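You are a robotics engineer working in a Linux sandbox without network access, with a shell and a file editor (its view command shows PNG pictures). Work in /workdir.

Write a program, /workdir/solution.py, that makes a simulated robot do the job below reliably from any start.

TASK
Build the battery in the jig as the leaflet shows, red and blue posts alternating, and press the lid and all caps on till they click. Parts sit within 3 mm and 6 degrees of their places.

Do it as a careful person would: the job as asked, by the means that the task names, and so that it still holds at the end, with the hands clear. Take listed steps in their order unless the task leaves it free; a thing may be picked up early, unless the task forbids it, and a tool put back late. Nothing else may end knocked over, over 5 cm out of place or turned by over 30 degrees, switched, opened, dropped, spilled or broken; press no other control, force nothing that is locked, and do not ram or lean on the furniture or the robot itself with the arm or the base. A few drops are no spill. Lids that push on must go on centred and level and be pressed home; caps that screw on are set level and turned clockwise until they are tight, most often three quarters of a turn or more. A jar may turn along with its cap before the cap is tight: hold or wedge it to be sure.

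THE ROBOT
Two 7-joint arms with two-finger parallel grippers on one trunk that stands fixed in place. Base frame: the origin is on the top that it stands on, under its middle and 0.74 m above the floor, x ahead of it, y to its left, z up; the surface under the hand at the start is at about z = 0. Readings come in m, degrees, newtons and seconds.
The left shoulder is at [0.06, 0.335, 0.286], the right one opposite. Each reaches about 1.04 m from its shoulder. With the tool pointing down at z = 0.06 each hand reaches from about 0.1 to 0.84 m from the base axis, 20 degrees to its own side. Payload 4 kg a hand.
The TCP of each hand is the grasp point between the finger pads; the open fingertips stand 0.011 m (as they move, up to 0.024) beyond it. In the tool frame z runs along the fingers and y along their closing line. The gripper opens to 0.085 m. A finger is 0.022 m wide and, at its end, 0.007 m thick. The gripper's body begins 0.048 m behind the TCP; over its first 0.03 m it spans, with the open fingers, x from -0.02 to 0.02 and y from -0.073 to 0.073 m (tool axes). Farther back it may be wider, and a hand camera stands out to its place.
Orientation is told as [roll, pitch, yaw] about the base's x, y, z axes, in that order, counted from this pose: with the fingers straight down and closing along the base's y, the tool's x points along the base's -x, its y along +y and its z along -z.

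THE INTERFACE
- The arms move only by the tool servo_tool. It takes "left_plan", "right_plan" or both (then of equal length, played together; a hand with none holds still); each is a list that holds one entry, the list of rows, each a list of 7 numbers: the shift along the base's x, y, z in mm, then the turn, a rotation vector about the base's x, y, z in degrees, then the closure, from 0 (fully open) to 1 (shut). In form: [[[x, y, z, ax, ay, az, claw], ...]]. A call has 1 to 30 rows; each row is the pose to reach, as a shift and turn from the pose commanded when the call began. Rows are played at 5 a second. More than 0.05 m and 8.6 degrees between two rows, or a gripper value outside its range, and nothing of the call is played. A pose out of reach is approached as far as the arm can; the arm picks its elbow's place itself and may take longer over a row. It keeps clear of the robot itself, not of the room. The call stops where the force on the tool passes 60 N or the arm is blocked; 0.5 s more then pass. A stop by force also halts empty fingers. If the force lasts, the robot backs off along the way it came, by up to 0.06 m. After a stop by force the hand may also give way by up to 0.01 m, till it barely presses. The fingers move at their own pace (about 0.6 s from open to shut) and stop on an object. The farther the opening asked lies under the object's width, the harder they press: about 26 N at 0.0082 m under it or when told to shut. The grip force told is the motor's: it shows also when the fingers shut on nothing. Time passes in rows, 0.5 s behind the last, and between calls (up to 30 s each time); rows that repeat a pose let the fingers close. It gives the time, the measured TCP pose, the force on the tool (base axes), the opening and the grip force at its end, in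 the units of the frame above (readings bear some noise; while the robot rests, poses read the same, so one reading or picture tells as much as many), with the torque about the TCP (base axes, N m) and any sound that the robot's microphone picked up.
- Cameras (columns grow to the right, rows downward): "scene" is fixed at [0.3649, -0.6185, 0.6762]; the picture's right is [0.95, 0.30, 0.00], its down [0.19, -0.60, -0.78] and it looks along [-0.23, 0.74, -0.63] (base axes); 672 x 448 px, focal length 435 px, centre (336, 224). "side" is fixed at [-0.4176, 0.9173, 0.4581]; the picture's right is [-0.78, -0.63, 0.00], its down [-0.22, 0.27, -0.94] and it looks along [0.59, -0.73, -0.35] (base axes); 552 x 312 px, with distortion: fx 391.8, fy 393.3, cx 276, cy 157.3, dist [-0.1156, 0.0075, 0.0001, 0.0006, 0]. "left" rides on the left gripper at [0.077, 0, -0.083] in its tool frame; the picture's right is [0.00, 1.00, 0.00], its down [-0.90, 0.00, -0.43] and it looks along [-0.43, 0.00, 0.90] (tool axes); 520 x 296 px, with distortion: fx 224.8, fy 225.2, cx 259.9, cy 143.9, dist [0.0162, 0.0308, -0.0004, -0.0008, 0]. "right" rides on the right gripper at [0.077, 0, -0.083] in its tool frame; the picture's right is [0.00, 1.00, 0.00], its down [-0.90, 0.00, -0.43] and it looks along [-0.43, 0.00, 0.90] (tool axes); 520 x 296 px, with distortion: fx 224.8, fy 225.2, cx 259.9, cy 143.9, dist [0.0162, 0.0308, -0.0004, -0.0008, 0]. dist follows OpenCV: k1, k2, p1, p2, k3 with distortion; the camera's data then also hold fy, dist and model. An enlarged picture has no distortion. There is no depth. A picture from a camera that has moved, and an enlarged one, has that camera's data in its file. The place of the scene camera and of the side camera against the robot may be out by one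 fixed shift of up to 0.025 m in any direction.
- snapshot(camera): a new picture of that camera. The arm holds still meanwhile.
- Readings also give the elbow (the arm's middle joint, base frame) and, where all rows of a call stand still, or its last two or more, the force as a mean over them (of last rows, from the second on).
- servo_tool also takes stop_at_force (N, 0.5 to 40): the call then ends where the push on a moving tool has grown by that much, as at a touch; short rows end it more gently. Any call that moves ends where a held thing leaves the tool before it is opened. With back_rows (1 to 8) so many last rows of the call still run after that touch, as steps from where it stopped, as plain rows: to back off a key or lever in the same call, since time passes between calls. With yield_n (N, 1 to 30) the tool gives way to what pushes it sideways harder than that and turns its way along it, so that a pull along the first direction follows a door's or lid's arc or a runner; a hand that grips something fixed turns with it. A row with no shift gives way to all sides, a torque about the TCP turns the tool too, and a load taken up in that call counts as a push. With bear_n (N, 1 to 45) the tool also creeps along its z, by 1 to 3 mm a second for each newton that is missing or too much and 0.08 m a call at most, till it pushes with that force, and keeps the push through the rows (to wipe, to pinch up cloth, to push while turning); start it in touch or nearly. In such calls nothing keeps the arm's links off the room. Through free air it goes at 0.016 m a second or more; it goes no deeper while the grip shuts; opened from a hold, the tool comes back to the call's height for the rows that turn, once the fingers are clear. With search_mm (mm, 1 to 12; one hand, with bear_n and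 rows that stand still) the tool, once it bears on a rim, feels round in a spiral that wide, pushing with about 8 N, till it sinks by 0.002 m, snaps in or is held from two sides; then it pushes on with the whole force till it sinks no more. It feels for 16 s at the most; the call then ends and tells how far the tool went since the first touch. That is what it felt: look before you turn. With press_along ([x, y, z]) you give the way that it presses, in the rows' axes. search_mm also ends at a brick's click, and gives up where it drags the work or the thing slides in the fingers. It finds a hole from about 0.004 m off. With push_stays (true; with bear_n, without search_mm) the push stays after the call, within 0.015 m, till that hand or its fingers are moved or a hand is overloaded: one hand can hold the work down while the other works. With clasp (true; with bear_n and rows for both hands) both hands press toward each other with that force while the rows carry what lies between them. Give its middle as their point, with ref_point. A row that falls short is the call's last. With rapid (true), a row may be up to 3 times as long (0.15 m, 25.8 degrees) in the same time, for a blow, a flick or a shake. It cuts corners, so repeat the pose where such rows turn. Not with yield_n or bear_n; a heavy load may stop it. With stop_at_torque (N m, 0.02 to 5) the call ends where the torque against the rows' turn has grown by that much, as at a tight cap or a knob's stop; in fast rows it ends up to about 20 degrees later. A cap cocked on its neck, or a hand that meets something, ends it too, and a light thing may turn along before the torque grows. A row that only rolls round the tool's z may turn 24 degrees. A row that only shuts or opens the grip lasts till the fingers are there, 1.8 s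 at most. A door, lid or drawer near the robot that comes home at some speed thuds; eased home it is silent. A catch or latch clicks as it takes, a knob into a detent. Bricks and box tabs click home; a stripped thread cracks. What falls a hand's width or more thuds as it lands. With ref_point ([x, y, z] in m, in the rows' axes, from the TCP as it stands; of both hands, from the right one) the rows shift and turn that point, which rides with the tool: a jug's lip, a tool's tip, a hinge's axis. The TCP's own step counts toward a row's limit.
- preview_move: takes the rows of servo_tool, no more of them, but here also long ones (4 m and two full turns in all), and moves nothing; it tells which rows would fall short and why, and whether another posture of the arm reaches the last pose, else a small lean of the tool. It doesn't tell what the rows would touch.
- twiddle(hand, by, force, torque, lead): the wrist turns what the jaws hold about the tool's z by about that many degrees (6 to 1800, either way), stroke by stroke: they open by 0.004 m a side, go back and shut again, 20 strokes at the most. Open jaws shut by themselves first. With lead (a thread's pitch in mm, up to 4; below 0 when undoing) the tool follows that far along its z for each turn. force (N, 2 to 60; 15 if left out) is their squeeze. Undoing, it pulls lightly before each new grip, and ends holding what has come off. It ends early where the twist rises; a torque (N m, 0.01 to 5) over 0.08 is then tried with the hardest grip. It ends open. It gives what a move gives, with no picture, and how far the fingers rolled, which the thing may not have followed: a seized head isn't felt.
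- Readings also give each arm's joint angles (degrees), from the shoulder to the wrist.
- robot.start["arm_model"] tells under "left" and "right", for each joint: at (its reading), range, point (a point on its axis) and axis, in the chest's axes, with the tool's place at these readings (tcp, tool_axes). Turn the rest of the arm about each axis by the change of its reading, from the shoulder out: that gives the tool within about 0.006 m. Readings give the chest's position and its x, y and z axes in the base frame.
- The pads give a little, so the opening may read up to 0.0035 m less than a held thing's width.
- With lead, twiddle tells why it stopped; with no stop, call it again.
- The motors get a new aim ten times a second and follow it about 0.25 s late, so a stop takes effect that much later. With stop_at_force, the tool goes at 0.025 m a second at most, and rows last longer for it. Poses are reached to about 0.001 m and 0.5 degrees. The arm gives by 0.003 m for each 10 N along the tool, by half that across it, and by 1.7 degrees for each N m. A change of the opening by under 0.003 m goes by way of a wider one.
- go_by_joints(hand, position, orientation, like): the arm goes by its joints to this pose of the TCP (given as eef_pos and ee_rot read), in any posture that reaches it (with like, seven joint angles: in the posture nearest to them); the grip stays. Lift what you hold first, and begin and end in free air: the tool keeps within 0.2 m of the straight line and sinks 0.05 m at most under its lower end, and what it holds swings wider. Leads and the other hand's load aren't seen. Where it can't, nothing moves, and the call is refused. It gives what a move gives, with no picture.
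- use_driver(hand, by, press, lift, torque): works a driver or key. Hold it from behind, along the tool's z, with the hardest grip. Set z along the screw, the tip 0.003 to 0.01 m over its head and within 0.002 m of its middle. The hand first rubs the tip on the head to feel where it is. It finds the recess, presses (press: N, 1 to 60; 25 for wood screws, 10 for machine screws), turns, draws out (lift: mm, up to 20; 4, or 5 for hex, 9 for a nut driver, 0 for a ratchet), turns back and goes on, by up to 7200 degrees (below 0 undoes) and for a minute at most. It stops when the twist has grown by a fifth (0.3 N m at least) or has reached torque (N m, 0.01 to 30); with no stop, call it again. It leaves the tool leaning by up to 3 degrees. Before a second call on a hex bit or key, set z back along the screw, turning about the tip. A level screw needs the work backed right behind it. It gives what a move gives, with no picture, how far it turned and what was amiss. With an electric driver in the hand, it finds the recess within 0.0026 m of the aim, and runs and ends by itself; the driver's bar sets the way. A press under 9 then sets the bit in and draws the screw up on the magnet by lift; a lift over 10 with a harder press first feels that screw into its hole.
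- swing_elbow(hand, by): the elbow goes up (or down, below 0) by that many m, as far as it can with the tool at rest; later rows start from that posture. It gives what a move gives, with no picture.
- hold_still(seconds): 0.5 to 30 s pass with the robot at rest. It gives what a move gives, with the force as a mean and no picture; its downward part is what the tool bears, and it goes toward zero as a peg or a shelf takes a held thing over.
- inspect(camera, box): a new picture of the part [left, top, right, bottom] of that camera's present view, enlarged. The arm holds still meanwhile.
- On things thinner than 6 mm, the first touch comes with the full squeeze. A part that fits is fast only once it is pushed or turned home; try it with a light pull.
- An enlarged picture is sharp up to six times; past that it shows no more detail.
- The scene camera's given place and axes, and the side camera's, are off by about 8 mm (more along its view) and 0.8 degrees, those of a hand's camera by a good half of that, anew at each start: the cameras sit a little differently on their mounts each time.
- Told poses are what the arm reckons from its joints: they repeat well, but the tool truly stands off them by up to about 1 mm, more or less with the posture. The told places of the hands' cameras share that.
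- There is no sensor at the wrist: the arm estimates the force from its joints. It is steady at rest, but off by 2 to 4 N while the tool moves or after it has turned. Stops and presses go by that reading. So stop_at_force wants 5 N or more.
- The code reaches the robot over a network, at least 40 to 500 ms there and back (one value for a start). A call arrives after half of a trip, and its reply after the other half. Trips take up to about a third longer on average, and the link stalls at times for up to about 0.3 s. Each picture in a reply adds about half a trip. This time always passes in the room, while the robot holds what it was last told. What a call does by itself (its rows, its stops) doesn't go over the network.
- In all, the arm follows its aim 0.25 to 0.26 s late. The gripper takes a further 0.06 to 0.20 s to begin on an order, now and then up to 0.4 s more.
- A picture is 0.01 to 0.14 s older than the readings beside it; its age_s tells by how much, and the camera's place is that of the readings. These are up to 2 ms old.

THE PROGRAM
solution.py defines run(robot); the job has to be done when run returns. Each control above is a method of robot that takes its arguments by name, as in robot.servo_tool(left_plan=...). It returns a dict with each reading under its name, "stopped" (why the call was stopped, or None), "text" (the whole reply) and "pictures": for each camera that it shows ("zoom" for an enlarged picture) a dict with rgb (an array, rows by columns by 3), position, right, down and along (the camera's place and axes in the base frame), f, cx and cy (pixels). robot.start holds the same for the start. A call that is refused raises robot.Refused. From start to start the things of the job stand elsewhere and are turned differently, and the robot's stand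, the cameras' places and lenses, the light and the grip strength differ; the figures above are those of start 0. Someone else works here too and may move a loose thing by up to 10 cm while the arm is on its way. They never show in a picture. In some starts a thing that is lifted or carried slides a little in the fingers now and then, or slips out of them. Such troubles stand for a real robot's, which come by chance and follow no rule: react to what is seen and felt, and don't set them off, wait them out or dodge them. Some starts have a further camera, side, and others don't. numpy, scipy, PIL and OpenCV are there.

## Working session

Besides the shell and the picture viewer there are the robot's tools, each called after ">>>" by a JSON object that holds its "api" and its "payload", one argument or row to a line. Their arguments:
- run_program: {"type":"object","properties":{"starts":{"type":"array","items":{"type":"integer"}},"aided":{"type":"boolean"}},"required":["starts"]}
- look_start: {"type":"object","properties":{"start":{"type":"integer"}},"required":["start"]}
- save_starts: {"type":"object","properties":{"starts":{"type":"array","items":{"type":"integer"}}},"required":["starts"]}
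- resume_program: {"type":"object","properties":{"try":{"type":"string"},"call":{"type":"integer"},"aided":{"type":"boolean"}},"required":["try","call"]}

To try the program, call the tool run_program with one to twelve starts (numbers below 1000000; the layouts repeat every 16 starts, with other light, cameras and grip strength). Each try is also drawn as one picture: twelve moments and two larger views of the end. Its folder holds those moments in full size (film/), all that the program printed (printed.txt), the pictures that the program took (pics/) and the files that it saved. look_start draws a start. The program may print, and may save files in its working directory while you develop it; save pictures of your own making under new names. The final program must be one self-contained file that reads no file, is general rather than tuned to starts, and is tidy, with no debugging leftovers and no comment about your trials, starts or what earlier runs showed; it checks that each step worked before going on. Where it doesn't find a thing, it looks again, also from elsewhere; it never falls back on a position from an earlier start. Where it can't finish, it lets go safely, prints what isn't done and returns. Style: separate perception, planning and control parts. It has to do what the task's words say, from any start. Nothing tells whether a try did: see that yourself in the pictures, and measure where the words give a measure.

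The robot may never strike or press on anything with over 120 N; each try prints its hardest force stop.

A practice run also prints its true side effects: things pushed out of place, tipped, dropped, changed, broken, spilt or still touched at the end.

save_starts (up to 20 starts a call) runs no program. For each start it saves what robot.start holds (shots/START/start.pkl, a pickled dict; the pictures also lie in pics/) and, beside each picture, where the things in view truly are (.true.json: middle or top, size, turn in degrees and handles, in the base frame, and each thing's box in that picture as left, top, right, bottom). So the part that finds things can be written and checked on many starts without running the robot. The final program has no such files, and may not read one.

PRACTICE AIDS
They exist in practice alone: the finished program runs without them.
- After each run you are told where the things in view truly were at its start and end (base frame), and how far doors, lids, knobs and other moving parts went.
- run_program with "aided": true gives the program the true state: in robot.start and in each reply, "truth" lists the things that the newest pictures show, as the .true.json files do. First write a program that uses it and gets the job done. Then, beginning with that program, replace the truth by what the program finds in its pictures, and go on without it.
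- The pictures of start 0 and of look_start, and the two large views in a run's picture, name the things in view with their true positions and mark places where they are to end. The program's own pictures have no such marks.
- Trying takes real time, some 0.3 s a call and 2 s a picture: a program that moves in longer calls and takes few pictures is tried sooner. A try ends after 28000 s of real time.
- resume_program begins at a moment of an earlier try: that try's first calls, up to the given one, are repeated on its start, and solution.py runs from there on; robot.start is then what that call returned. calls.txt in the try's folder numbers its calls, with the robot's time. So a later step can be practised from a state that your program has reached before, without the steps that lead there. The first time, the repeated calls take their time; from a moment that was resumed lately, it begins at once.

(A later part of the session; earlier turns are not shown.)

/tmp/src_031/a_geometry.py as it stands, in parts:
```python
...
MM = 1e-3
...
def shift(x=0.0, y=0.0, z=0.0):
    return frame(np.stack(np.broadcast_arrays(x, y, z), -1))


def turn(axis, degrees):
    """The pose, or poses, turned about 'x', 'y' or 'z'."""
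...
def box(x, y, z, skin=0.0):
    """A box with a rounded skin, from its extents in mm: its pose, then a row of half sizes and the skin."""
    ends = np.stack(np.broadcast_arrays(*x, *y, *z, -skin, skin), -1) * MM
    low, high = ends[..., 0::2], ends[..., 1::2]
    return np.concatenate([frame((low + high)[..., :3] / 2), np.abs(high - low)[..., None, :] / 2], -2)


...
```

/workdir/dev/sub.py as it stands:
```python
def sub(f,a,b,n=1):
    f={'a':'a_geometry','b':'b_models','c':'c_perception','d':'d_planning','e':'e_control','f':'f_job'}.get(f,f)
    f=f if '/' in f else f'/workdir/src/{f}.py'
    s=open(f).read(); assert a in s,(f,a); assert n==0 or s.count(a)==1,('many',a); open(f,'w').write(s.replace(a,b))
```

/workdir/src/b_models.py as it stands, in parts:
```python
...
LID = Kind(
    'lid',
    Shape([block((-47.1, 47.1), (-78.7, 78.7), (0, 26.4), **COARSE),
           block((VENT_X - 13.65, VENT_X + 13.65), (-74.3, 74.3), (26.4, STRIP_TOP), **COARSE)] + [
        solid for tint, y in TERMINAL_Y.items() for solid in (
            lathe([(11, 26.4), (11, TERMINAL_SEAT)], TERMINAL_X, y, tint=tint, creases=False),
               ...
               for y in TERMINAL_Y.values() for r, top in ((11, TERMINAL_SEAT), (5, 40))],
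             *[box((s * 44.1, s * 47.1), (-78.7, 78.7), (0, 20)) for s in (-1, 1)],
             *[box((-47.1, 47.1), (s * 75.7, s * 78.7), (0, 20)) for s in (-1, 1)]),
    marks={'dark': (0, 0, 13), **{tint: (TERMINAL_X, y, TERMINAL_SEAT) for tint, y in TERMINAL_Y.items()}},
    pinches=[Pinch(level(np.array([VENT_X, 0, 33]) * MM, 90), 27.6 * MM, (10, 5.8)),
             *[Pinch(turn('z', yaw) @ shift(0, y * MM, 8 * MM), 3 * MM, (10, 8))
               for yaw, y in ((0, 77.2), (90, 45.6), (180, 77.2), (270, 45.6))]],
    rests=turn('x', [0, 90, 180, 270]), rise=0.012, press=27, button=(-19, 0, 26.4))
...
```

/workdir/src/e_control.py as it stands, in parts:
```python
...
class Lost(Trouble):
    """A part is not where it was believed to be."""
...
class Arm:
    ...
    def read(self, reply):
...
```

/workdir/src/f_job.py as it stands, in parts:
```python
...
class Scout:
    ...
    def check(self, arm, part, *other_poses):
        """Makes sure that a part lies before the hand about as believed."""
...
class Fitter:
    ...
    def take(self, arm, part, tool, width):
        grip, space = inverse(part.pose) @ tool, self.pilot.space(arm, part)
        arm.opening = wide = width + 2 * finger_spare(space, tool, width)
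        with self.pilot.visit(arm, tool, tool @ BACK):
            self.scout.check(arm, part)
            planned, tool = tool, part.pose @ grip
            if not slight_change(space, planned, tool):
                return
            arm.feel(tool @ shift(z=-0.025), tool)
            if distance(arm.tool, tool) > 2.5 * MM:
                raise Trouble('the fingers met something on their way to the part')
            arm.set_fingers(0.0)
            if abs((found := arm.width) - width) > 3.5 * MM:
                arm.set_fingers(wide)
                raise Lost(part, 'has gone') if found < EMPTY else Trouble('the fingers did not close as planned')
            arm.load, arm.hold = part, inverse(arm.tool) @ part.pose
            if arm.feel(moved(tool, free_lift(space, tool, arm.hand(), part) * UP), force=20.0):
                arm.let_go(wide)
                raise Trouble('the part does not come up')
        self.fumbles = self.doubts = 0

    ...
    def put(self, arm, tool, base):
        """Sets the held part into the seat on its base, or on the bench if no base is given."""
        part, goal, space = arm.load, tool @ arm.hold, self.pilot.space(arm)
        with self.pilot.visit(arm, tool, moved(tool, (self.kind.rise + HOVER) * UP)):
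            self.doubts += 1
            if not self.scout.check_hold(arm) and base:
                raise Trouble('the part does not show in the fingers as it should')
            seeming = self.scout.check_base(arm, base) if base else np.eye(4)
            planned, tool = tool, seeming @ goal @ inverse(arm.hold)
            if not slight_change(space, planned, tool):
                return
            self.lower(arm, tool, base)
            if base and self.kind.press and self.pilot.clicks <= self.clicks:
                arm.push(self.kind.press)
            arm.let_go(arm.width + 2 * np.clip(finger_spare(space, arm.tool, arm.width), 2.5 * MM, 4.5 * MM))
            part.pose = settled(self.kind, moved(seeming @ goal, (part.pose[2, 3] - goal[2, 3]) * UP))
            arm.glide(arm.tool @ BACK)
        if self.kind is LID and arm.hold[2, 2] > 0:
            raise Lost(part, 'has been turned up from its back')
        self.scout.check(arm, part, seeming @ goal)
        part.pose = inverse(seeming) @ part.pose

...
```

```bash
cd /workdir && cat src/e_control.py; cat dev/flip.py; cat dev/wrap.py; cat build.py
```

```text
# ======================================================================================================
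# Control
# ======================================================================================================

FINGERS_DOWN = np.diag([-1.0, 1.0, -1.0])
EMPTY = 1.2 * MM
CLICKS = {'snap': 1, 'click': 1, 'pop': -1}


class Trouble(Exception):
    """A step did not go as planned."""


class Lost(Trouble):
    """A part is not where it was believed to be."""

    def __init__(self, part, how):
        super().__init__(f'a {part.kind.name} {how}')
        self.part = part


class Arm:
    """The motions and readings of one arm. Its strain is how far the commanded place lies beyond the measured one."""

    def __init__(self, robot, side):
        self.robot, self.side = robot, side
        axes = robot.start['arm_model'][side]['point']
        self.chain = Chain(np.add(robot.start['chest position'], [*axes[0][:2], axes[1][2]]))
        self.opening = OPEN
        self.load, self.hold = None, None
        self.shunned, self.clicks = [], 0
        self.read(robot.start)
        self.camera = Camera(robot.start['pictures'][side], self.tool)

    def read(self, reply):
        position, angles, elbow, self.joints, self.force, self.width = (
            reply[f'{self.side}_{name}']
            for name in ('eef_pos', 'ee_rot', 'elbow', 'joint angles', 'ft_force', 'grip_width'))
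        self.tool = frame(position, Rotation.from_euler('xyz', angles, degrees=True).as_matrix() @ FINGERS_DOWN)
        self.elbow, self.strain = np.array(elbow), np.zeros(3)
        self.clicks += sum(value * str(reply.get('heard')).count(sound) for sound, value in CLICKS.items())
        return reply

    @property
    def posture(self):
        return self.chain.posture(self.tool, self.chain.outward * self.joints[6] / 2)

    def hand(self):
        """The boxes of the hand and of what it holds, in the tool's frame."""
        boxes = hand_boxes(min(self.width, OPEN), 0.0)
        return np.concatenate([boxes, placed(self.hold, self.load.kind.boxes)]) if self.load else boxes

    def body(self, pieces=None):
        return self.chain.body(self.tool, self.hand()[:pieces], self.elbow)

    def play(self, poses, **options):
        turns = Rotation.from_matrix(poses[:, :3, :3] @ self.tool[:3, :3].T).as_rotvec(degrees=True)
        closure = max(1 - self.opening / OPEN, 0)
        rows = np.c_[(poses[:, :3, 3] - self.tool[:3, 3] - self.strain) / MM, turns, np.full(len(poses), closure)]
        reply = self.read(self.robot.servo_tool(**{f'{self.side}_plan': [rows.tolist()]}, **options))
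        if 'stop_at_force' in options and not reply['stopped'] and norm(self.force) > 10:
            self.strain = poses[-1, :3, 3] - self.tool[:3, 3]
        if self.load and 'left the tool' in str(reply['stopped']):
            self.read(self.robot.hold_still(seconds=0.5))
        if self.load:
            self.load.pose = self.tool @ self.hold
            if self.width < EMPTY:
                part, self.load = self.load, None
                raise Lost(part, 'has slipped out of the fingers')
        return reply

    def follow(self, way):
        """Moves along closely spaced poses, with a gentle start and end."""
        stride = 0.035 if self.load else 0.044
        effort = np.r_[0, np.cumsum(np.maximum(distance(way[1:], way[:-1]) / stride,
                                               turn_between(way[1:], way[:-1]) / 7.5) + 1e-9)]
        ends = np.linspace(0, effort[-1], int(effort[-1] / 22) + 2)
        for first, last in zip(ends, ends[1:]):
            count = int(last - first) + 1
            marks = first + (last - first) * np.r_[(np.arange(count) + 0.5) / count, 1, 1]
            reply = self.play(way[np.minimum(np.searchsorted(effort, marks), len(way) - 1)])
            if reply['stopped'] or 'out of reach' in reply['text']:
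                raise Trouble(f"the {self.side} arm was held up: {reply['stopped'] or 'out of reach'}")
            if last < ends[-1]:
                self.raise_elbow()

    def glide(self, pose):
        self.follow(between(self.tool, pose, np.linspace(0, 1, 200)))

    def feel(self, *poses, force=6.0, then_down=0.0):
        """Moves slowly through some poses, and on downwards more slowly still. Tells whether a touch ended that."""
        rows = []
        for a, b in zip((self.tool, *poses), poses):
            count = min(int(distance(a, b) / (5 * MM) + turn_between(a, b) / 4) + 1, 16 // len(poses))
            rows += list(between(a, b, np.arange(1, count + 1) / count))
        last = rows[-1] if rows else self.tool
        rows += [moved(last, -down * UP) for down in np.linspace(0, then_down, int(then_down / (1.6 * MM)) + 2)[1:]]
        reply = self.play(np.array(rows), stop_at_force=force)
        if 'out of reach' in reply['text']:
            raise Trouble(f'the {self.side} arm cannot reach that far')
        return bool(reply['stopped'])

    def push(self, force):
        """Bears down, from a touch, so slowly that the force (N) is hardly overshot."""
        depths = np.linspace(0, 0.012 + 0.4 * MM * force, 31)[1:, None]
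        self.play(moved(self.tool, -depths * UP), stop_at_force=min(force, 40))

    def feel_round(self, force):
        """Bears down and feels round for the hole or the post."""
        self.play(np.array([self.tool] * 3), bear_n=force, search_mm=4, press_along=[0, 0, -1])

    def set_fingers(self, opening):
        self.opening = opening
        self.play(np.array([self.tool] * 2))

    def let_go(self, opening):
        self.load = None
        self.set_fingers(opening)

    def set_down(self):
        """Lowers what the hand holds till it bears, lets go of it and draws back."""
        while not self.feel(moved(self.tool, -0.06 * UP)):
            if self.tool[2, 3] < 0:
                raise Trouble('there is nothing to set the part down on')
        self.let_go(self.width + 0.015)
        self.glide(self.tool @ BACK @ BACK)

    def raise_elbow(self, beyond=30):
        """Brings the elbow back to the top where it has wandered."""
        if abs(self.joints[2]) > beyond and self.posture[1] > 8:
            with contextlib.suppress(self.robot.Refused):
                self.read(self.robot.swing_elbow(hand=self.side, by=0.3))

    def unwind(self, pose):
        """Goes by the joints to the standard posture for a pose."""
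        posture, sense = self.chain.posture(pose), self.chain.outward
        like = np.insert(posture * [-sense, 1, 1, sense, 1, sense], 2, 0.0)
        angles = Rotation.from_matrix(pose[:3, :3] @ FINGERS_DOWN).as_euler('xyz', degrees=True)
        self.read(self.robot.go_by_joints(hand=self.side, position=pose[:3, 3].tolist(),
                                          orientation=angles.tolist(), like=like.tolist()))

    def picture(self, point=None, radius=None):
        """The hand camera's whole view, or the part of it round a point."""
        half = middle = self.camera.size / 2
        if point is not None:
            (pixel,), (depth,) = self.camera.pixels(self.tool, point[None])
            ratio = norm(point - self.camera.lens(self.tool)[:3, 3]) / depth
            half = middle * np.clip(radius * ratio * self.camera.focal / depth / middle[1], 1 / 6, 1)
            middle = np.clip(pixel, half, self.camera.size - half)
        corners = np.rint(np.r_[middle - half, middle + half]).astype(int)
        return self.robot.inspect(camera=self.side, box=corners.tolist())['pictures']['zoom']


class Pilot:
    """Moves the two arms round the things on the bench and round each other."""

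    HIGH = 0.36

    def __init__(self, robot, bench):
        self.robot, self.bench = robot, bench
        self.arms = [Arm(robot, 'left'), Arm(robot, 'right')]
        self.busy = self.arms[0]

    @property
    def clicks(self):
        """How many parts have been heard to click home and not to come loose again."""
        return sum(arm.clicks for arm in self.arms)

    def other(self, arm):
        return self.arms[arm is self.arms[0]]

    def space(self, arm, *without, parked=True):
        """The arm's room, with the other arm parked or as it stands."""
        other = self.other(arm)
        berth = other.chain.parked()
        body = other.chain.body(berth, OPEN_HAND) if parked and distance(other.tool, berth) > 0.01 else other.body()
        obstacles = np.concatenate([self.bench.boxes(arm.load, other.load, *without), self.bench.fence(), body])
        return Space(arm.chain, obstacles, self.bench.hazards(), arm.posture, arm.shunned)

    def spaces(self, *without):
        return [self.space(arm, *without) for arm in self.arms]

    def get_ready(self):
        for arm in self.arms:
            if arm.tool[2, 3] < self.HIGH:
                arm.glide(moved(arm.tool, (self.HIGH - arm.tool[2, 3]) * UP))
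            if arm.joints[1] > 0:
                arm.raise_elbow()
        for arm in self.arms:
            if abs(arm.joints[2]) > 30 or arm.chain.slack(arm.posture) < 0:
                arm.unwind(arm.chain.parked(-arm.chain.outward * np.clip(arm.joints[6], -120, 120)))

    def go(self, arm, goal):
        for last_try in (False, True):
            way = self.space(arm, parked=False).route(goal, arm.hand())
            if way is None and arm.tool[2, 3] < self.HIGH / 2:
                arm.feel(arm.tool @ BACK)
            if way is None:
                raise Trouble(f'the {arm.side} arm finds no way')
            try:
                arm.follow(way)
                return arm.raise_elbow()
            except Trouble as trouble:
                if last_try or 'out of reach' not in str(trouble):
                    raise
                arm.raise_elbow(beyond=5)

    def park(self, arm):
        goal = arm.chain.parked(-np.clip(arm.posture[5], -150, 150))
        if distance(arm.tool, goal) > 0.01:
            self.go(arm, goal)

    def travel(self, arm, goal):
        """Takes an arm to a pose; the other one first parks if it is anywhere near the way."""
        chain, other = arm.chain, self.other(arm)
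        elbows, tools = chain.forward(np.linspace(arm.posture, chain.posture(goal), 12))
        swept = np.concatenate([chain.links(elbows, tools), placed(tools, arm.hand())], 1)
        if gaps(swept, other.body()[len(COLUMN):], 0.15).min() < 0.15:
            self.park(other)
        self.busy = arm
        self.go(arm, goal)

    def reach_viewpoint(self, arm, tool):
        """Takes an open hand to a pose. Tells whether it got there."""
        arm.opening = OPEN
        with contextlib.suppress(Trouble), self.visit(arm, tool, tool):
            return True
        return False

    @contextlib.contextmanager
    def visit(self, arm, tool, start):
        """Takes an arm to the start of its work at a tool pose. On trouble it draws back there and shuns that pose."""
        arrived = False
        try:
            self.travel(arm, start)
            arrived = True
            yield
        except Trouble as trouble:
            if not isinstance(trouble, Lost):
                arm.shunned.append(tool)
            if arrived and distance(arm.tool, start) > 5 * MM:
                arm.glide(start)
            raise

    def set_aside(self, arm):
        """Sets down a part, however it is held, at a roomy place if the arm gets to one. Gives the part."""
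        part, space = arm.load, self.space(arm)
        tools = np.reshape([moved(ALL_ROUND @ frame(rotation=FINGERS_DOWN), point + 0.14 * UP)
                            for point in roomy_places(part.kind, self.bench, [space])], (-1, 4, 4))
        tools = tools[space.clearance(tools, arm.hand(), 0.02) > 0.01]
        with contextlib.suppress(Trouble):
            if len(tools):
                self.travel(arm, tools[arm.chain.seconds(arm.chain.posture(tools), space.now).argmin()])
        if arm.load:
            arm.set_down()
        return part

    def withdraw(self):
        """Sets down whatever is still held and takes the hands away."""
        for arm in sorted(self.arms, key=lambda arm: arm is not self.busy):
            with contextlib.suppress(Trouble, self.robot.Refused):
                if arm.load:
                    self.set_aside(arm)
            with contextlib.suppress(Trouble, self.robot.Refused):
                self.park(arm)

    def look(self, arm, point=None, radius=None):
        robot = np.concatenate([arm.body(len(FINGERS)), self.other(arm).body()])
        return View(arm.picture(point, radius), arm.camera, arm.tool, robot)
def run(robot):
    _S['log'] = open('log.txt', 'w', buffering=1); robot = _Rec(robot)
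    bench, steps = Bench(), leaflet_steps(); pilot = Pilot(robot, bench); scout = Scout(pilot, bench)
    def truth(tag):
        for t in robot.snapshot(camera='scene').get('truth') or []:
            if 'lid' in t['name'] or 'leaf' in t['name']: log('TRUTH', tag, t['name'], t['centre'], t['tilt'], t['yaw'])
    try:
        pilot.get_ready(); scout.survey()
        seat = [s for s in steps if s.kind is LID][0]; F = Fitter(pilot, scout, bench, seat); lid = bench.all(LID)[0]
        for want in (0, -1):
            spaces = pilot.spaces(lid); poses = [p for p in resting_poses(LID, bench, spaces) if abs(p[2, 2] - want) < .1]
            W = Ways(LID, poses[:1], spaces); W.poses, W.remaining = poses, np.zeros(len(poses))
            m = best_move(spaces, lid, grips_for(LID), W.onward); arm = pilot.arms[m.arm]; log('cost', m.cost)
            try:
                F.take(arm, lid, m.tool, m.width)
                F.put(arm, min(W.places(pilot.space(arm), arm.hold, arm.width))[2], None)
            except Lost: truth('lost'); break
            truth(want)
        scout.forget(lid)
        put = F.put
        class Done(Exception): pass
        def put2(arm, tool, base):
            if base: raise Done
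            try: put(arm, tool, base)
            finally: truth('put')
        F.put = put2
        with contextlib.suppress(Done, Hopeless): F.fill()
        pilot.withdraw()
        L = bench.all(LEAFLET)[0]; log('leaflet', _p(L.pose))
        restore_leaflet(pilot, scout, L, L.pose @ shift(0.07, 0.03) @ turn('z', 8)); log('leaflet', _p(L.pose))
        pilot.withdraw()
    except BaseException: log(traceback.format_exc()); raise
# ---------------- development wrapper (not part of the final file)
import os, sys, pickle, time, traceback
np.set_printoptions(precision=4, suppress=True, linewidth=190)
_S = dict(t=0.0, n=0, pics=0, truth={})
def _p(T): 
    return f"[{T[0,3]*1e3:.1f} {T[1,3]*1e3:.1f} {T[2,3]*1e3:.1f} yaw {heading(T):.1f} tilt {angle_between(T[:3,2],UP):.1f}]"
def log(*a): print(f"{_S['t']:.0f}s #{_S['n']}", *a, file=_S.get('log', sys.stdout))
class _Rec:
    def __init__(s, robot):
        s.r = robot; s.start = robot.start; s.Refused = robot.Refused; s.f = open('rec.pkl', 'wb'); s.put('start', {}, robot.start)
    def put(s, name, kw, r):
        r = dict(r); r['pictures'] = {k: dict(p, rgb=cv2.imencode('.png', p['rgb'])[1]) for k, p in r.get('pictures', {}).items()}
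        pickle.dump((name, kw, r), s.f); s.f.flush()
    def __getattr__(s, name):
        def call(**kw):
            _S['n'] += 1
            try: r = getattr(s.r, name)(**kw)
            except s.Refused as e:
                log('REFUSED', name, e); s.put(name, kw, {'refused': str(e)}); raise
            s.put(name, kw, r); _S['t'] = r.get('time', _S['t'])
            extra = [l for l in r['text'].split('\n') if not l.startswith(('left_', 'right_', 'chest', 'time', 'left joints', 'right joints'))]
            if name == 'servo_tool' and extra:
                side = 'left' if 'left_plan' in kw else 'right'
                log('  reply', r[side + '_eef_pos'], 'F', r[side + '_ft_force'], 'w', r[side + '_grip_width'], ' | '.join(extra)[:230])
            elif name in ('swing_elbow', 'go_by_joints'): log('  ' + name, kw['hand'], r[kw['hand'] + '_joint angles'])
            return r
        return call
def _spy(owner, name, show):
    old = owner[name] if isinstance(owner, dict) else getattr(owner, name)
    def new(*a, **k):
        t = time.process_time(); r = old(*a, **k); m = show(r, *a, **k)
        if m: log(name, m, f'cpu {time.process_time()-t:.1f}' if time.process_time() - t > .5 else '')
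        return r
    owner.__setitem__(name, new) if isinstance(owner, dict) else setattr(owner, name, new)
_G = globals()
_spy(Bench, 'add', lambda r, *a: f'{r.kind.name} {_p(r.pose)}')
_spy(Pilot, 'go', lambda r, s, arm, goal: f'{arm.side} {_p(arm.tool)} q {np.round(arm.joints).astype(int)}')
_spy(_G, 'find_case', lambda r, *a: f'{_p(r.pose)} {r.support:.2f}')
_spy(Scout, 'calibrate', lambda r, s, c, v: str([(a.camera.mount * 1e3).round(2) for a in s.pilot.arms]))
_spy(_G, 'find_marked', lambda r, k, *a: f'{k.name} {[round(float(f.support), 2) for f in r]}')
_spy(_G, 'find_small', lambda r, k, spot, views, *a: f'{spot.tint} {np.rint(spot.point * 1e3)} views {[v.n for v in views]} ' + (f'{r[0].name} {_p(r[1].pose)} {r[1].support:.2f}' if r[0] else 'none'))
def _tag(v, *a): v.n = _S['n']
_spy(Pilot, 'look', _tag)
_spy(Trouble, '__init__', lambda r, s, m: 'TROUBLE ' + m)
def _truth(s, arm, thing):
    if 'truth' not in s.pilot.robot.start or thing.kind is CASE: return ''
    T = s.pilot.robot.snapshot(camera=arm.side).get('truth') or []
    T = [t for t in T if t['name'].split()[-1] == thing.kind.name.split()[-1]]
    if not T: return ' no truth'
    t = min(T, key=lambda t: norm(t['centre'] - thing.middle))
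    return f" err {((thing.middle - t['centre']) * 1e3).round(1)} true tilt {t['tilt']} yaw {t['yaw']}"
_refit = Scout.refit
def _refit2(s, arm, thing, *a, **k):
    old = thing.pose; r = _refit(s, arm, thing, *a, **k); new = old if r is None else r; d = step_of(inverse(arm.tool) @ new @ inverse(old) @ arm.tool)
    log('  refit', 'held' if thing is arm.load else '', thing.kind.name, f"sup {_S['sup']:.2f}", 'NONE' if r is None else _p(new), 'moved', ((new - old)[:3, 3] * 1e3).round(1), np.degrees(d[3:]).round(1), _truth(s, arm, Thing(thing.kind, new)))
    with open('fits.pkl', 'ab') as f: pickle.dump((_S['view'], s.bench.things.index(thing), thing is arm.load, [(t.kind.name, t.pose, t.seat and t.seat.name) for t in s.bench.things], a, k, r), f)
    return r
Scout.refit = _refit2
_spy(Pilot, 'look', lambda v, *a: _S.update(view=v.n))
_spy(_G, 'best_fit', lambda r, *a, **k: _S.update(sup=r.support))
def _before(owner, name, show):
    old = getattr(owner, name)
    def new(*a, **k):
        m = show(*a, **k)
        if m: log(name, m)
        return old(*a, **k)
    setattr(owner, name, new)
_before(Fitter, 'take', lambda s, arm, part, tool, w: f'{arm.side} {part.kind.name} {_p(part.pose)} w {w*1e3:.0f} lean {angle_between(tool[:3,2],-UP):.0f} in tool {((inverse(tool) @ part.pose)[:3,3]*1e3).round(1)}')
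_before(Fitter, 'put', lambda s, arm, tool, base: f'{arm.side} {"seat" if base else "bench"} {_p(tool @ arm.hold)} lean {angle_between(tool[:3,2],-UP):.0f}')
_spy(Fitter, 'lower', lambda r, s, arm, tool, base: f'off {((arm.tool - tool)[:3, 3] * 1e3).round(1)}')
_spy(Arm, 'set_fingers', lambda r, arm, o: f'{o*1e3:.1f} -> {arm.width*1e3:.1f} F {arm.force}')
def _save(s):
    seat = s.seat
    st = dict(things=[(t.kind.name, t.pose, t.seat and t.seat.name) for t in s.bench.things], seat=seat.name, seen=[(t.kind.name, t.pose) for t in s.scout.missing], clicks=s.pilot.clicks, haunts=s.bench.haunts,
              arms=[(vars(a.camera), a.chain.shoulder, a.opening, s.bench.things.index(a.load) if a.load else None, a.hold, a.shunned) for a in s.pilot.arms], tools=[a.tool for a in s.pilot.arms], n=_S['n'])
    with open('states.pkl', 'ab') as f: pickle.dump(st, f)
    return seat.name
_before(Fitter, 'advance', _save)
_spy(Fitter, 'fill', lambda r, s: f'DONE {s.seat.name} clicks {s.pilot.clicks}')
_before(Fitter, 'press', lambda s, part, F: f'{part.kind.name} {_p(part.pose)} {F} N')
def _resume(robot):
    """when resumed at a checkpoint of an earlier try, take over its state"""
    import glob
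    pos = np.array([robot.start[s + '_eef_pos'] for s in ('left', 'right')]); best = None
    for fn in sorted(glob.glob('/workdir/runs/*/states.pkl')):
        with open(fn, 'rb') as f:
            while True:
                try: st = pickle.load(f)
                except Exception: break
                e = np.abs(pos - [t[:3, 3] for t in st['tools']]).max()
                if fn.split('_start')[-1].split('/')[0].split('_')[0] == os.getcwd().split('_start')[-1].split('_')[0] and (best is None or e < best[0] - 1e-5): best = (e, st, fn)
    e, st, fn = best; _S['n'] = st['n']; log('resumed', fn, e)
    first = pickle.load(open(fn.replace('states', 'rec'), 'rb'))[2]
    for k in ('arm_model',): robot.start.setdefault(k, first[k])
    robot.start['pictures'] = {s: dict(rgb=np.zeros((9, 9, 3)), position=[0, 0, 0], right=[1, 0, 0], down=[0, 1, 0], along=[0, 0, 1], f=1, cx=1, cy=1) for s in ('left', 'right')}
    kinds = {k.name: k for k in [CASE, RACK_SLOT, LINK_TRAY, CAP_TRAY, LEAFLET] + PARTS}
    def survey(s):
        s.bench.things[:] = [Thing(kinds[n], p, next((x for x in steps if x.name == f), f)) for n, p, f in st['things']]; s.missing = [Thing(kinds[n], p) for n, p in st['seen']]; s.pilot.arms[0].clicks = st['clicks']; s.bench.haunts = st.get('haunts') or [t[1][:3, 3] for t in pickle.load(open(fn, 'rb'))['things'] if t[0] != 'leaflet']
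        for a, (cam, sh, a.opening, k, a.hold, a.shunned) in zip(s.pilot.arms, st['arms']):
            vars(a.camera).update(cam); a.load = None if k is None else s.bench.things[k]
        log('calibrate', str([(a.camera.mount * 1e3).round(2) for a in s.pilot.arms]))
    Scout.survey = survey; Pilot.get_ready = lambda s: None
    steps = leaflet_steps(); _G['leaflet_steps'] = lambda: steps[[s.name for s in steps].index(st['seat']):]
_run = run
def run(robot):
    _S['log'] = open('log.txt', 'w', buffering=1)
    try:
        if robot.start.get('time', 1) > 0: _resume(robot)
        _run(_Rec(robot))
    except BaseException: log(traceback.format_exc()); raise
    log('END cpu', round(time.process_time()))
import glob,sys
text='\n\n\n'.join(open(f).read().strip('\n') for f in sorted(glob.glob('/workdir/src/*.py')))+'\n'
if 'final' not in sys.argv:
    text+='\n\n'+open('/workdir/dev/wrap.py').read()
    for a in sys.argv[1:]: text+='\n\n'+open(f'/workdir/dev/{a}.py').read()
open('/workdir/solution.py','w').write(text); compile(text,'s','exec'); print(text.count('\n'),'lines')
```

```bash
cd /workdir && python3 - <<'E'
exec(open('dev/sub.py').read())
sub('b',"box((s * 44.1, s * 47.1), (-78.7, 78.7), (0, 20))","box((s * 40.8, s * 47.1), (-78.7, 78.7), (0, 20))")
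sub('b',"(s * 75.7, s * 78.7), (0, 20))","(s * 72.4, s * 78.7), (0, 20))")
sub('b',"shift(0, y * MM, 8 * MM), 3 * MM, (10, 8))","shift(0, y * MM, 11 * MM), 6.4 * MM, (10, 6))")
sub('b',"((0, 77.2), (90, 45.6), (180, 77.2), (270, 45.6))","((0, 75.5), (90, 43.9), (180, 75.5), (270, 43.9))")
E
cat dev/t36.py; timeout 500 python3 dev/t36.py 2>&1 | tail -20; ls runs | tail -5
```

```text
from off import *
from off import _p
pilot,b,seat=state_at('032_start83',576); V,_,_=loaded('032_start83')
k,f=find_small([VENT_CAP],Spot('yellow',np.array([.42,.081,.012]),3),[V[n] for n in (569,571,576)],b)
part=b.add(k,settled(k,f.pose)); print(part.pose, f.pose[:3,3]); L=b.all(LEAFLET)[0]; print(_p(L.pose))
spaces=pilot.spaces(part)
print([(s.round(2).tolist(),round(c)) for s,c in ranked_slides(spaces,part)])
top=np.r_[part.middle[:2],.018]; W=pokes(top,range(0,61,6))
for sp in spaces:
    cl=sp.clearance(W.poses,SHUT_HAND,5*MM); print((cl>0).sum(), cl.max())
    H=placed(W.poses,SHUT_HAND)
    ok=(sp.chain.slack(sp.chain.posture(W.poses))>0); print('slack',ok.sum()); ok&=bounds(H)[0][...,2].min(1)>0
    for name,ob in (('board',L.boxes()[:1]),('strut',L.boxes()[1:]),('fence',b.fence()),('all',sp.obstacles)):
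        ok&=gaps(H,ob,MM)>0; print(name,ok.sum())
print(best_drag(spaces,part))
[[ 0.     -0.2726 -0.9621  0.4209]
 [-0.     -0.9621  0.2726  0.0795]
 [-1.      0.     -0.      0.009 ]
 [ 0.      0.      0.      1.    ]] [0.4209 0.0795 0.0108]
[382.4 -97.2 -0.4 yaw 7.81 tilt 0.0]
[([0.04, 0.0, 0.0], 13), ([0.04, 0.01, 0.0], 13), ([0.03, 0.02, 0.0], 14), ([0.03, 0.03, 0.0], 15), ([0.02, 0.03, 0.0], 16), ([0.01, 0.04, 0.0], 19), ([0.0, 0.04, 0.0], 21), ([-0.01, 0.04, 0.0], 21), ([-0.02, 0.03, 0.0], 21), ([-0.03, 0.03, 0.0], 21), ([-0.02, -0.03, 0.0], 21), ([-0.01, -0.04, 0.0], 21), ([-0.0, -0.04, 0.0], 21), ([0.01, -0.04, 0.0], 21), ([0.02, -0.03, 0.0], 19), ([0.03, -0.03, 0.0], 16), ([0.03, -0.02, 0.0], 15), ([0.04, -0.01, 0.0], 14)]
0 -0.0006935750346351577
slack 884
board 6
strut 1
fence 0
all 0
0 -0.0006935750346351577
slack 820
board 1
strut 0
fence 0
all 0
(Move(cost=inf, arm=None, tool=None, width=None, part=None), None)
032_start85
032_start86
032_start87
033_start1
033_start4
```

```bash
cd /workdir && grep -v "reply\| go " runs/033_start1/log.txt | cut -c1-190 | sed -n '45,140p'
```

```text
172s #117 add cell link [167.8 -220.5 5.0 yaw -175.5 tilt 180.0] 
172s #117 find_small yellow [ 113. -235.   14.] views [57, 67, 76] vent cap [111.6 -234.9 11.9 yaw 154.9 tilt 0.2] 0.96 cpu 1.2
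172s #117 add vent cap [111.6 -234.9 11.0 yaw 154.9 tilt 0.0] 
172s #117 find_small yellow [ 164. -133.   10.] views [58, 68, 77] vent cap [162.5 -132.9 14.9 yaw 113.5 tilt 153.1] 0.93 cpu 1.3
172s #117 add vent cap [162.5 -132.9 13.4 yaw 90.6 tilt 153.1] 
172s #117 find_small yellow [  30. -463.   14.] views [91, 107, 110] vent cap [30.5 -461.6 11.8 yaw 121.9 tilt 0.6] 0.96 cpu 1.3
172s #117 add vent cap [30.5 -461.6 11.0 yaw 121.9 tilt 0.0] 
172s #117 find_small yellow [ 381. -384.   13.] views [86, 92, 95] vent cap [378.8 -382.3 11.8 yaw 56.2 tilt 0.6] 0.99 cpu 1.3
172s #117 add vent cap [378.8 -382.3 11.0 yaw 56.2 tilt 0.0] 
172s #117 find_small yellow [ 287. -135.   10.] views [59, 78, 81] cell link [285.1 -135.8 10.9 yaw 90.3 tilt 22.4] 0.91 cpu 1.4
172s #117 add cell link [285.1 -135.8 12.7 yaw 90.3 tilt 22.4] 
172s #117 find_small yellow [ 481. -244.    1.] views [82, 87, 96] cell link [478.4 -244.0 3.2 yaw 63.5 tilt 2.2] 0.97 cpu 1.4
172s #117 add cell link [478.4 -244.0 5.0 yaw 63.5 tilt 0.0] 
172s #117 find_small yellow [ 59. -93.   2.] views [69, 83, 98] cell link [56.7 -94.3 3.2 yaw -164.5 tilt 0.7] 0.99 cpu 1.3
172s #117 add cell link [56.7 -94.3 5.0 yaw -164.5 tilt 0.0] 
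172s #117 find_small yellow [ 423. -195.   14.] views [60, 84, 88] vent cap [419.9 -195.2 12.0 yaw -166.5 tilt 0.3] 0.97 cpu 1.4
172s #117 add vent cap [419.9 -195.2 11.0 yaw -166.5 tilt 0.0] 
172s #117 find_small red [ 187. -476.    6.] views [70, 89, 93] red terminal cap [185.9 -475.4 8.8 yaw 1.7 tilt 0.7] 0.99 cpu 0.7
172s #117 add red terminal cap [185.9 -475.4 8.5 yaw 1.7 tilt 0.0] 
172s #117 find_small blue [ 217. -118.   10.] views [61, 71, 79] blue terminal cap [215.0 -119.2 7.8 yaw 93.7 tilt 0.2] 0.92 cpu 0.7
172s #117 add blue terminal cap [215.0 -119.2 8.5 yaw 93.7 tilt 0.0] 
172s #117 cost 8.612054850100604
172s #117 take left lid [269.8 -334.9 0.0 yaw 0.0 tilt 0.0] w 28 lean 15 in tool [ 8.5 -6.  54.6]
206s #121   refit  lid sup 0.98 [270.1 -335.0 -0.4 yaw 0.0 tilt 0.1] moved [ 0.4 -0.1 -0.4] [0.1 0.1 0. ]  err [ 0.1 -0.  -0.4] true tilt 0 yaw -90.0
210s #123 set_fingers 0.0 -> 28.1 F [-0.1, -0.7, -0.1] 
213s #124 put left bench [320.0 144.6 82.7 yaw 180.0 tilt 90.0] lean 75
227s #126   swing_elbow left [56.2, 20.5, 34.9, 98.0, -21.4, 85.4, -149.1]
233s #128   swing_elbow left [-24.9, 58.0, 11.8, 132.2, -61.3, 78.7, -166.6]
233s #130   refit held lid sup 0.91 [321.2 141.1 112.1 yaw 179.8 tilt 89.2] moved [ 1.  -3.4 -2.1] [-0.4 -0.7 -0.1]  err [ 1.2 -0.9 -0.6] true tilt 89 yaw 98.0
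239s #132 lower off [ 0.2  0.1 -4.7] 
240s #133 set_fingers 37.1 -> 37.5 F [1.0, -1.1, -2.6] 
242s #136   refit  lid sup 0.95 [320.5 144.6 78.4 yaw -179.7 tilt 90.1] moved [ 0.5  0.  -0.3] [ 0.3  0.1 -0. ]  err [ 0.4 -0.4 -0.6] true tilt 90 yaw -89.0
242s #137 TRUTH 0 battery lid [0.32, 0.165, 0.079] 90 -89.0
242s #137 cost 25.61548638764608
242s #137 take left lid [320.5 144.6 78.7 yaw -179.7 tilt 90.0] w 3 lean 60 in tool [ -4.  -45.6  13.8]
252s #141   refit  lid sup 1.00 [319.0 146.4 77.8 yaw -179.7 tilt 89.8] moved [-1.5  1.9 -0.9] [0.  0.2 0.1]  err [-1.1  1.4 -1.1] true tilt 90 yaw -89.0
257s #143 set_fingers 0.0 -> 6.4 F [0.5, 0.8, 1.1] 
259s #144 put left bench [320.0 144.6 44.0 yaw 0.0 tilt 180.0] lean 30
267s #146   swing_elbow left [50.5, 23.9, -24.5, 103.6, 17.7, 79.8, -65.2]
272s #149   refit held lid sup 0.95 [318.8 145.5 76.0 yaw 0.3 tilt 179.1] moved [-0.9  1.  -0.4] [-0.7  0.4  0.2]  err [ 0.5  0.3 -1. ] true tilt 180 yaw 90.0
277s #151 lower off [ 0.6 -0.3 -4.7] 
279s #152 set_fingers 15.4 -> 14.7 F [-0.1, 0.3, -0.4] 
280s #153 __init__ TROUBLE a lid has been turned up from its back 
280s #154 TRUTH lost battery lid [0.32, 0.143, 0.019] 179 90.0
280s #154 advance lid
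300s #161   swing_elbow left [-10.4, 31.7, -22.5, 102.3, 0.1, 70.7, 152.4]
300s #162 find_marked lid [] 
300s #162 find_marked lid [] 
308s #168   swing_elbow left [16.1, 16.4, -31.4, 121.2, 12.1, 45.2, 137.0]
308s #169 add lid [320.2 143.3 40.0 yaw -0.1 tilt 180.0] 
308s #169 take right lid [320.2 143.3 40.0 yaw -0.1 tilt 180.0] w 3 lean 15 in tool [  1.9 -45.6   8.5]
330s #174   refit  lid sup 0.88 [320.0 143.7 40.0 yaw -0.2 tilt 179.7] moved [-0.2  0.4  0. ] [ 0.  -0.3  0.1]  err [-0.   0.8  1. ] true tilt 179 yaw 90.0
334s #176 set_fingers 0.0 -> 6.4 F [0.2, -0.6, -0.1] 
337s #177 advance lid
337s #177 put right bench [340.0 -95.4 82.7 yaw 180.0 tilt 90.0] lean 75
349s #181   refit held lid sup 0.91 [340.4 -93.1 114.9 yaw 178.7 tilt 89.7] moved [-0.1  2.9  0.5] [-1.5  0.2  0.3]  err [-1.1  1.9 -0. ] true tilt 90 yaw 38.0
354s #183 lower off [-0.3 -0.3 -4.6] 
356s #184 set_fingers 15.4 -> 15.6 F [-0.9, 1.9, -0.5] 
357s #185 __init__ TROUBLE a lid has been turned up from its back 
357s #186 TRUTH put battery lid [0.341, -0.078, 0.079] 90 -89.0
357s #186 advance lid
372s #193   swing_elbow right [34.5, 21.1, -29.6, 94.5, 11.3, 67.3, -40.7]
372s #194 find_marked lid [] 
372s #194 find_marked lid [] 
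380s #198   swing_elbow right [33.6, 21.3, -30.8, 94.5, 11.8, 67.4, 18.5]
385s #201   swing_elbow right [14.1, 20.4, -7.0, 119.8, -26.5, 52.7, 130.0]
385s #202 add lid [352.4 14.8 39.9 yaw -0.4 tilt 177.9] 
385s #202 take right lid [352.4 14.8 39.9 yaw -0.4 tilt 177.9] w 3 lean 15 in tool [  1.9 -45.6   8.5]
403s #205   swing_elbow right [62.9, 28.1, 25.0, 120.7, -46.3, 33.6, -92.6]
403s #207   refit  lid sup 0.95 [351.0 16.0 39.5 yaw -0.2 tilt 177.8] moved [-1.4  1.2 -0.4] [-0.2 -0.2 -0.2]  err [-1.8  1.   0.5] true tilt 179 yaw -90.0
408s #209 set_fingers 0.0 -> 6.9 F [-0.7, -1.1, 0.2] 
409s #210 set_fingers 15.0 -> 15.2 F [-2.3, -0.3, -0.6] 
409s #210 __init__ TROUBLE the fingers did not close as planned 
410s #211 advance lid
410s #211 take left lid [351.0 16.0 39.6 yaw -0.2 tilt 177.8] w 3 lean 20 in tool [-2.7 45.6 13.2]
422s #213   swing_elbow right [-37.0, 22.2, 36.4, 74.1, -13.0, 88.0, -98.6]
431s #217   refit  lid sup 0.93 [349.9 14.7 39.9 yaw -0.5 tilt 178.1] moved [-1.1 -1.4  0.3] [-0.2 -0.   0.5]  err [-0.7 -0.4  0.9] true tilt 179 yaw -91.0
435s #219 set_fingers 0.0 -> 6.9 F [0.8, 2.2, 0.2] 
437s #220 set_fingers 15.0 -> 15.2 F [1.0, 2.5, -0.9] 
437s #220 __init__ TROUBLE the fingers did not close as planned 
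438s #221 advance lid
438s #221 take left lid [349.9 14.7 39.6 yaw -0.5 tilt 178.1] w 3 lean 25 in tool [ -3.4 -45.6  13.5]
450s #225   refit  lid sup 0.83 [349.8 15.8 39.8 yaw 0.2 tilt 178.2] moved [-0.1  1.1  0.2] [-0.2  0.  -0.7]  err [-0.8  0.7  0.8] true tilt 179 yaw -90.0
455s #227 set_fingers 0.0 -> 6.9 F [-0.2, 0.4, 0.9] 
456s #228 set_fingers 15.0 -> 15.2 F [0.1, -0.2, 0.1] 
456s #228 __init__ TROUBLE the fingers did not close as planned 
458s #229 advance lid
458s #229 take right lid [349.8 15.8 39.5 yaw 0.2 tilt 178.2] w 3 lean 20 in tool [-2.7 45.6 13.2]
479s #235   refit  lid sup 0.83 [348.5 16.5 39.8 yaw 0.0 tilt 178.3] moved [-1.3  0.7  0.3] [ 0.  -0.   0.2]  err [-0.1  1.4  0.8] true tilt 179 yaw -90.0
484s #237 set_fingers 0.0 -> 6.9 F [-1.2, -2.5, 3.7] 
486s #238 set_fingers 15.0 -> 15.2 F [-1.5, -1.2, 2.3] 
486s #238 __init__ TROUBLE the fingers did not close as planned 
487s #239 advance lid
517s #243 __init__ TROUBLE a lid has been slid out of a corner 
517s #243 advance lid
520s #245   swing_elbow right [36.8, 20.4, -25.8, 94.7, 9.3, 67.0, 21.1]
```

```bash
cd /workdir && python3 - <<'E'
exec(open('dev/sub.py').read())
sub('f',"""        if self.kind is LID and arm.hold[2, 2] > 0:
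            raise Lost(part, 'has been turned up from its back')
""","")
sub('f',"""            self.scout.check(arm, part)
            planned, tool = tool, part.pose @ grip
""","""            ends_show = self.kind is LID and grip[2, 2] < 0
            self.scout.check(arm, part, *[part.pose @ turn('z', 180)] if ends_show else [])
            planned, tool = tool, part.pose @ grip
""")
E
python3 build.py flip; grep -n "def best_fit" -A32 src/c_perception.py
```

```text
2406 lines
217:def best_fit(shape, poses, views, boxes, reach, keep=3, backdrop=NOTHING, **options):
218-    """The best of the fits that begin at the most promising of the poses."""
219-    def promise(pose):
220-        misses = np.concatenate([match_edges(shape, pose, view, boxes, reach, backdrop)[2] for view in views])
221-        return np.nansum(np.exp(-(2 * misses / reach) ** 2)) / max(len(misses), 30)
222-
223-    poses = sorted(poses, key=promise)[-keep:] if views and len(poses) > keep else poses
224-    return max((fit(shape, pose, views, boxes, reach, backdrop=backdrop, **options) for pose in poses),
225-               key=lambda found: found.support)
226-
227-
228-def balance_colours(views):
229-    """Sets a camera's gains so that the bench and the floor, which fill most of its wide views, are grey."""
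230-    pixels = np.concatenate([view.rgb[::4, ::4].reshape(-1, 3) for view in views]).astype(float)
231-    views[0].camera.gain = 175 / np.median(pixels[pixels.sum(1) >= np.median(pixels.sum(1))], axis=0)
232-
233-
234-def mount_by_fingers(views, width):
235-    """Shifts a camera on its mount till the open fingers, the same in all its wide views, are where they show."""
236-    view = copy.copy(views[0])
237-    view.camera.mount = np.zeros(6)
238-    view.rgb, view.robot = np.percentile([other.rgb for other in views], 70, axis=0), NOTHING
239-    tried = np.array(list(itertools.product(range(-20, 21, 5), range(-20, 21, 5), (-12, 0, 12)))) * MM
240-    found = best_fit(pads(width), moved(view.tool, tried @ view.pose[:3, :3].T), [view], NOTHING, 5 * MM,
241-                     freedom=spread(20, 20, 20, 0.01, 0.01, 0.01), about=view.tool)
242-    view.camera.mount[:3] = -(inverse(view.tool) @ found.pose)[:3, 3]
243-    return found.support
244-
245-
246-def set_up_camera(views, width):
247-    """Sets a camera's colours and place from its wide views. Tells whether that worked."""
248-    if len(views) < 3:
249-        return False
```

```bash
cd /workdir && grep -n "ends_show\|turned up from" src/f_job.py solution.py; tail -5 solution.py; ls runs | tail -3
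```

```text
src/f_job.py:312:            ends_show = self.kind is LID and grip[2, 2] < 0
src/f_job.py:313:            self.scout.check(arm, part, *[part.pose @ turn('z', 180)] if ends_show else [])
solution.py:2132:            ends_show = self.kind is LID and grip[2, 2] < 0
solution.py:2133:            self.scout.check(arm, part, *[part.pose @ turn('z', 180)] if ends_show else [])
        pilot.withdraw()
        L = bench.all(LEAFLET)[0]; log('leaflet', _p(L.pose))
        restore_leaflet(pilot, scout, L, L.pose @ shift(0.07, 0.03) @ turn('z', 8)); log('leaflet', _p(L.pose))
        pilot.withdraw()
    except BaseException: log(traceback.format_exc()); raise
032_start87
033_start1
033_start4
```

>>> {"api": "run_program", "payload": {
  "starts": [1,4],
  "aided": true
}}

```text
start 1: the program ran to its end; ended at 567 s after 263 calls; force stops 0; side effects: none; picture: runs/034_start1/film.png
truly, at the start (base frame, m): plate group middle [0.17, 0.41, 0.05], turned -90.0 degrees; plate group middle [0.17, 0.362, 0.05], turned -90.0 degrees; plate group middle [0.17, 0.314, 0.05], turned -90.0 degrees; plate group middle [0.17, 0.266, 0.05], turned -90.0 degrees; plate group middle [0.17, 0.218, 0.05], turned -90.0 degrees; plate group middle [0.17, 0.17, 0.05], turned -90.0 degrees; cell link middle [0.286, -0.135, 0.012], turned -90.0 degrees; cell link middle [0.169, -0.219, 0.005], turned -176.0 degrees; cell link middle [0.479, -0.245, 0.005], turned 63.0 degrees; cell link middle [0.197, -0.311, 0.005], turned 133.0 degrees; cell link middle [0.058, -0.093, 0.005], turned 15.0 degrees; battery lid middle [0.27, -0.335, 0.02], turned -90.0 degrees; vent cap middle [0.163, -0.132, 0.014], turned -86.0 degrees; vent cap middle [0.112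, -0.235, 0.011], turned -117.0 degrees; vent cap middle [0.03, -0.463, 0.011], turned 153.0 degrees; vent cap middle [0.197, -0.255, 0.011], turned 175.0 degrees
truly, at the end (base frame, m): plate group middle [0.17, 0.41, 0.05], turned -90.0 degrees; plate group middle [0.17, 0.362, 0.05], turned -90.0 degrees; plate group middle [0.17, 0.314, 0.05], turned -90.0 degrees; plate group middle [0.17, 0.266, 0.05], turned -90.0 degrees; plate group middle [0.17, 0.218, 0.05], turned -90.0 degrees; plate group middle [0.17, 0.17, 0.05], turned -90.0 degrees; cell link middle [0.286, -0.135, 0.012], turned -90.0 degrees; cell link middle [0.169, -0.219, 0.005], turned -176.0 degrees; cell link middle [0.479, -0.245, 0.005], turned 63.0 degrees; cell link middle [0.197, -0.311, 0.005], turned 133.0 degrees; cell link middle [0.058, -0.093, 0.005], turned 15.0 degrees; battery lid middle [0.308, 0.166, 0.023], turned -46.0 degrees; vent cap middle [0.163, -0.132, 0.014], turned -86.0 degrees; vent cap middle [0.112, -0.235, 0.011], turned -117.0 degrees; vent cap middle [0.03, -0.463, 0.011], turned 153.0 degrees; vent cap middle [0.197, -0.255, 0.011], turned 175.0 degrees
lid: the fingers did not close as planned
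lid: a lid is not where it was

start 4: the program ran to its end; ended at 429 s after 227 calls; force stops 0; side effects: none; picture: runs/034_start4/film.png
truly, at the start (base frame, m): plate group middle [0.17, 0.61, 0.05], turned -90.0 degrees; plate group middle [0.17, 0.562, 0.05], turned -90.0 degrees; plate group middle [0.17, 0.514, 0.05], turned -90.0 degrees; plate group middle [0.17, 0.466, 0.05], turned -90.0 degrees; plate group middle [0.17, 0.418, 0.05], turned -90.0 degrees; plate group middle [0.17, 0.37, 0.05], turned -90.0 degrees; cell link middle [0.306, 0.303, 0.005], turned 109.0 degrees; cell link middle [0.008, 0.177, 0.005], turned 62.0 degrees; cell link middle [0.343, 0.15, 0.005], turned 76.0 degrees; cell link middle [0.289, -0.125, 0.005], turned -169.0 degrees; cell link middle [0.354, -0.006, 0.005], turned -161.0 degrees; battery lid middle [0.395, -0.127, 0.02], turned 93.0 degrees; vent cap middle [0.144, 0.099, 0.019], turned -171.0 degrees; vent cap middle [0.223, 0.027, 0.017], turned 159.0 degrees; vent cap middle [0.286, -0.173, 0.011], turned 119.0 degrees; vent cap middle [0.06, 0.213, 0.011], turned 158.0 degrees
truly, at the end (base frame, m): plate group middle [0.17, 0.61, 0.05], turned -90.0 degrees; plate group middle [0.17, 0.562, 0.05], turned -90.0 degrees; plate group middle [0.17, 0.514, 0.05], turned -90.0 degrees; plate group middle [0.17, 0.466, 0.05], turned -90.0 degrees; plate group middle [0.17, 0.418, 0.05], turned -90.0 degrees; plate group middle [0.17, 0.37, 0.05], turned -90.0 degrees; cell link middle [0.306, 0.303, 0.005], turned 109.0 degrees; cell link middle [0.008, 0.177, 0.005], turned 62.0 degrees; cell link middle [0.343, 0.15, 0.005], turned 76.0 degrees; cell link middle [0.289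, -0.125, 0.005], turned -169.0 degrees; cell link middle [0.354, -0.006, 0.005], turned -161.0 degrees; battery lid middle [0.381, -0.27, 0.02], turned 15.0 degrees; vent cap middle [0.144, 0.099, 0.019], turned -171.0 degrees; vent cap middle [0.223, 0.027, 0.017], turned 159.0 degrees; vent cap middle [0.286, -0.173, 0.011], turned 119.0 degrees; vent cap middle [0.06, 0.213, 0.011], turned 158.0 degrees
```

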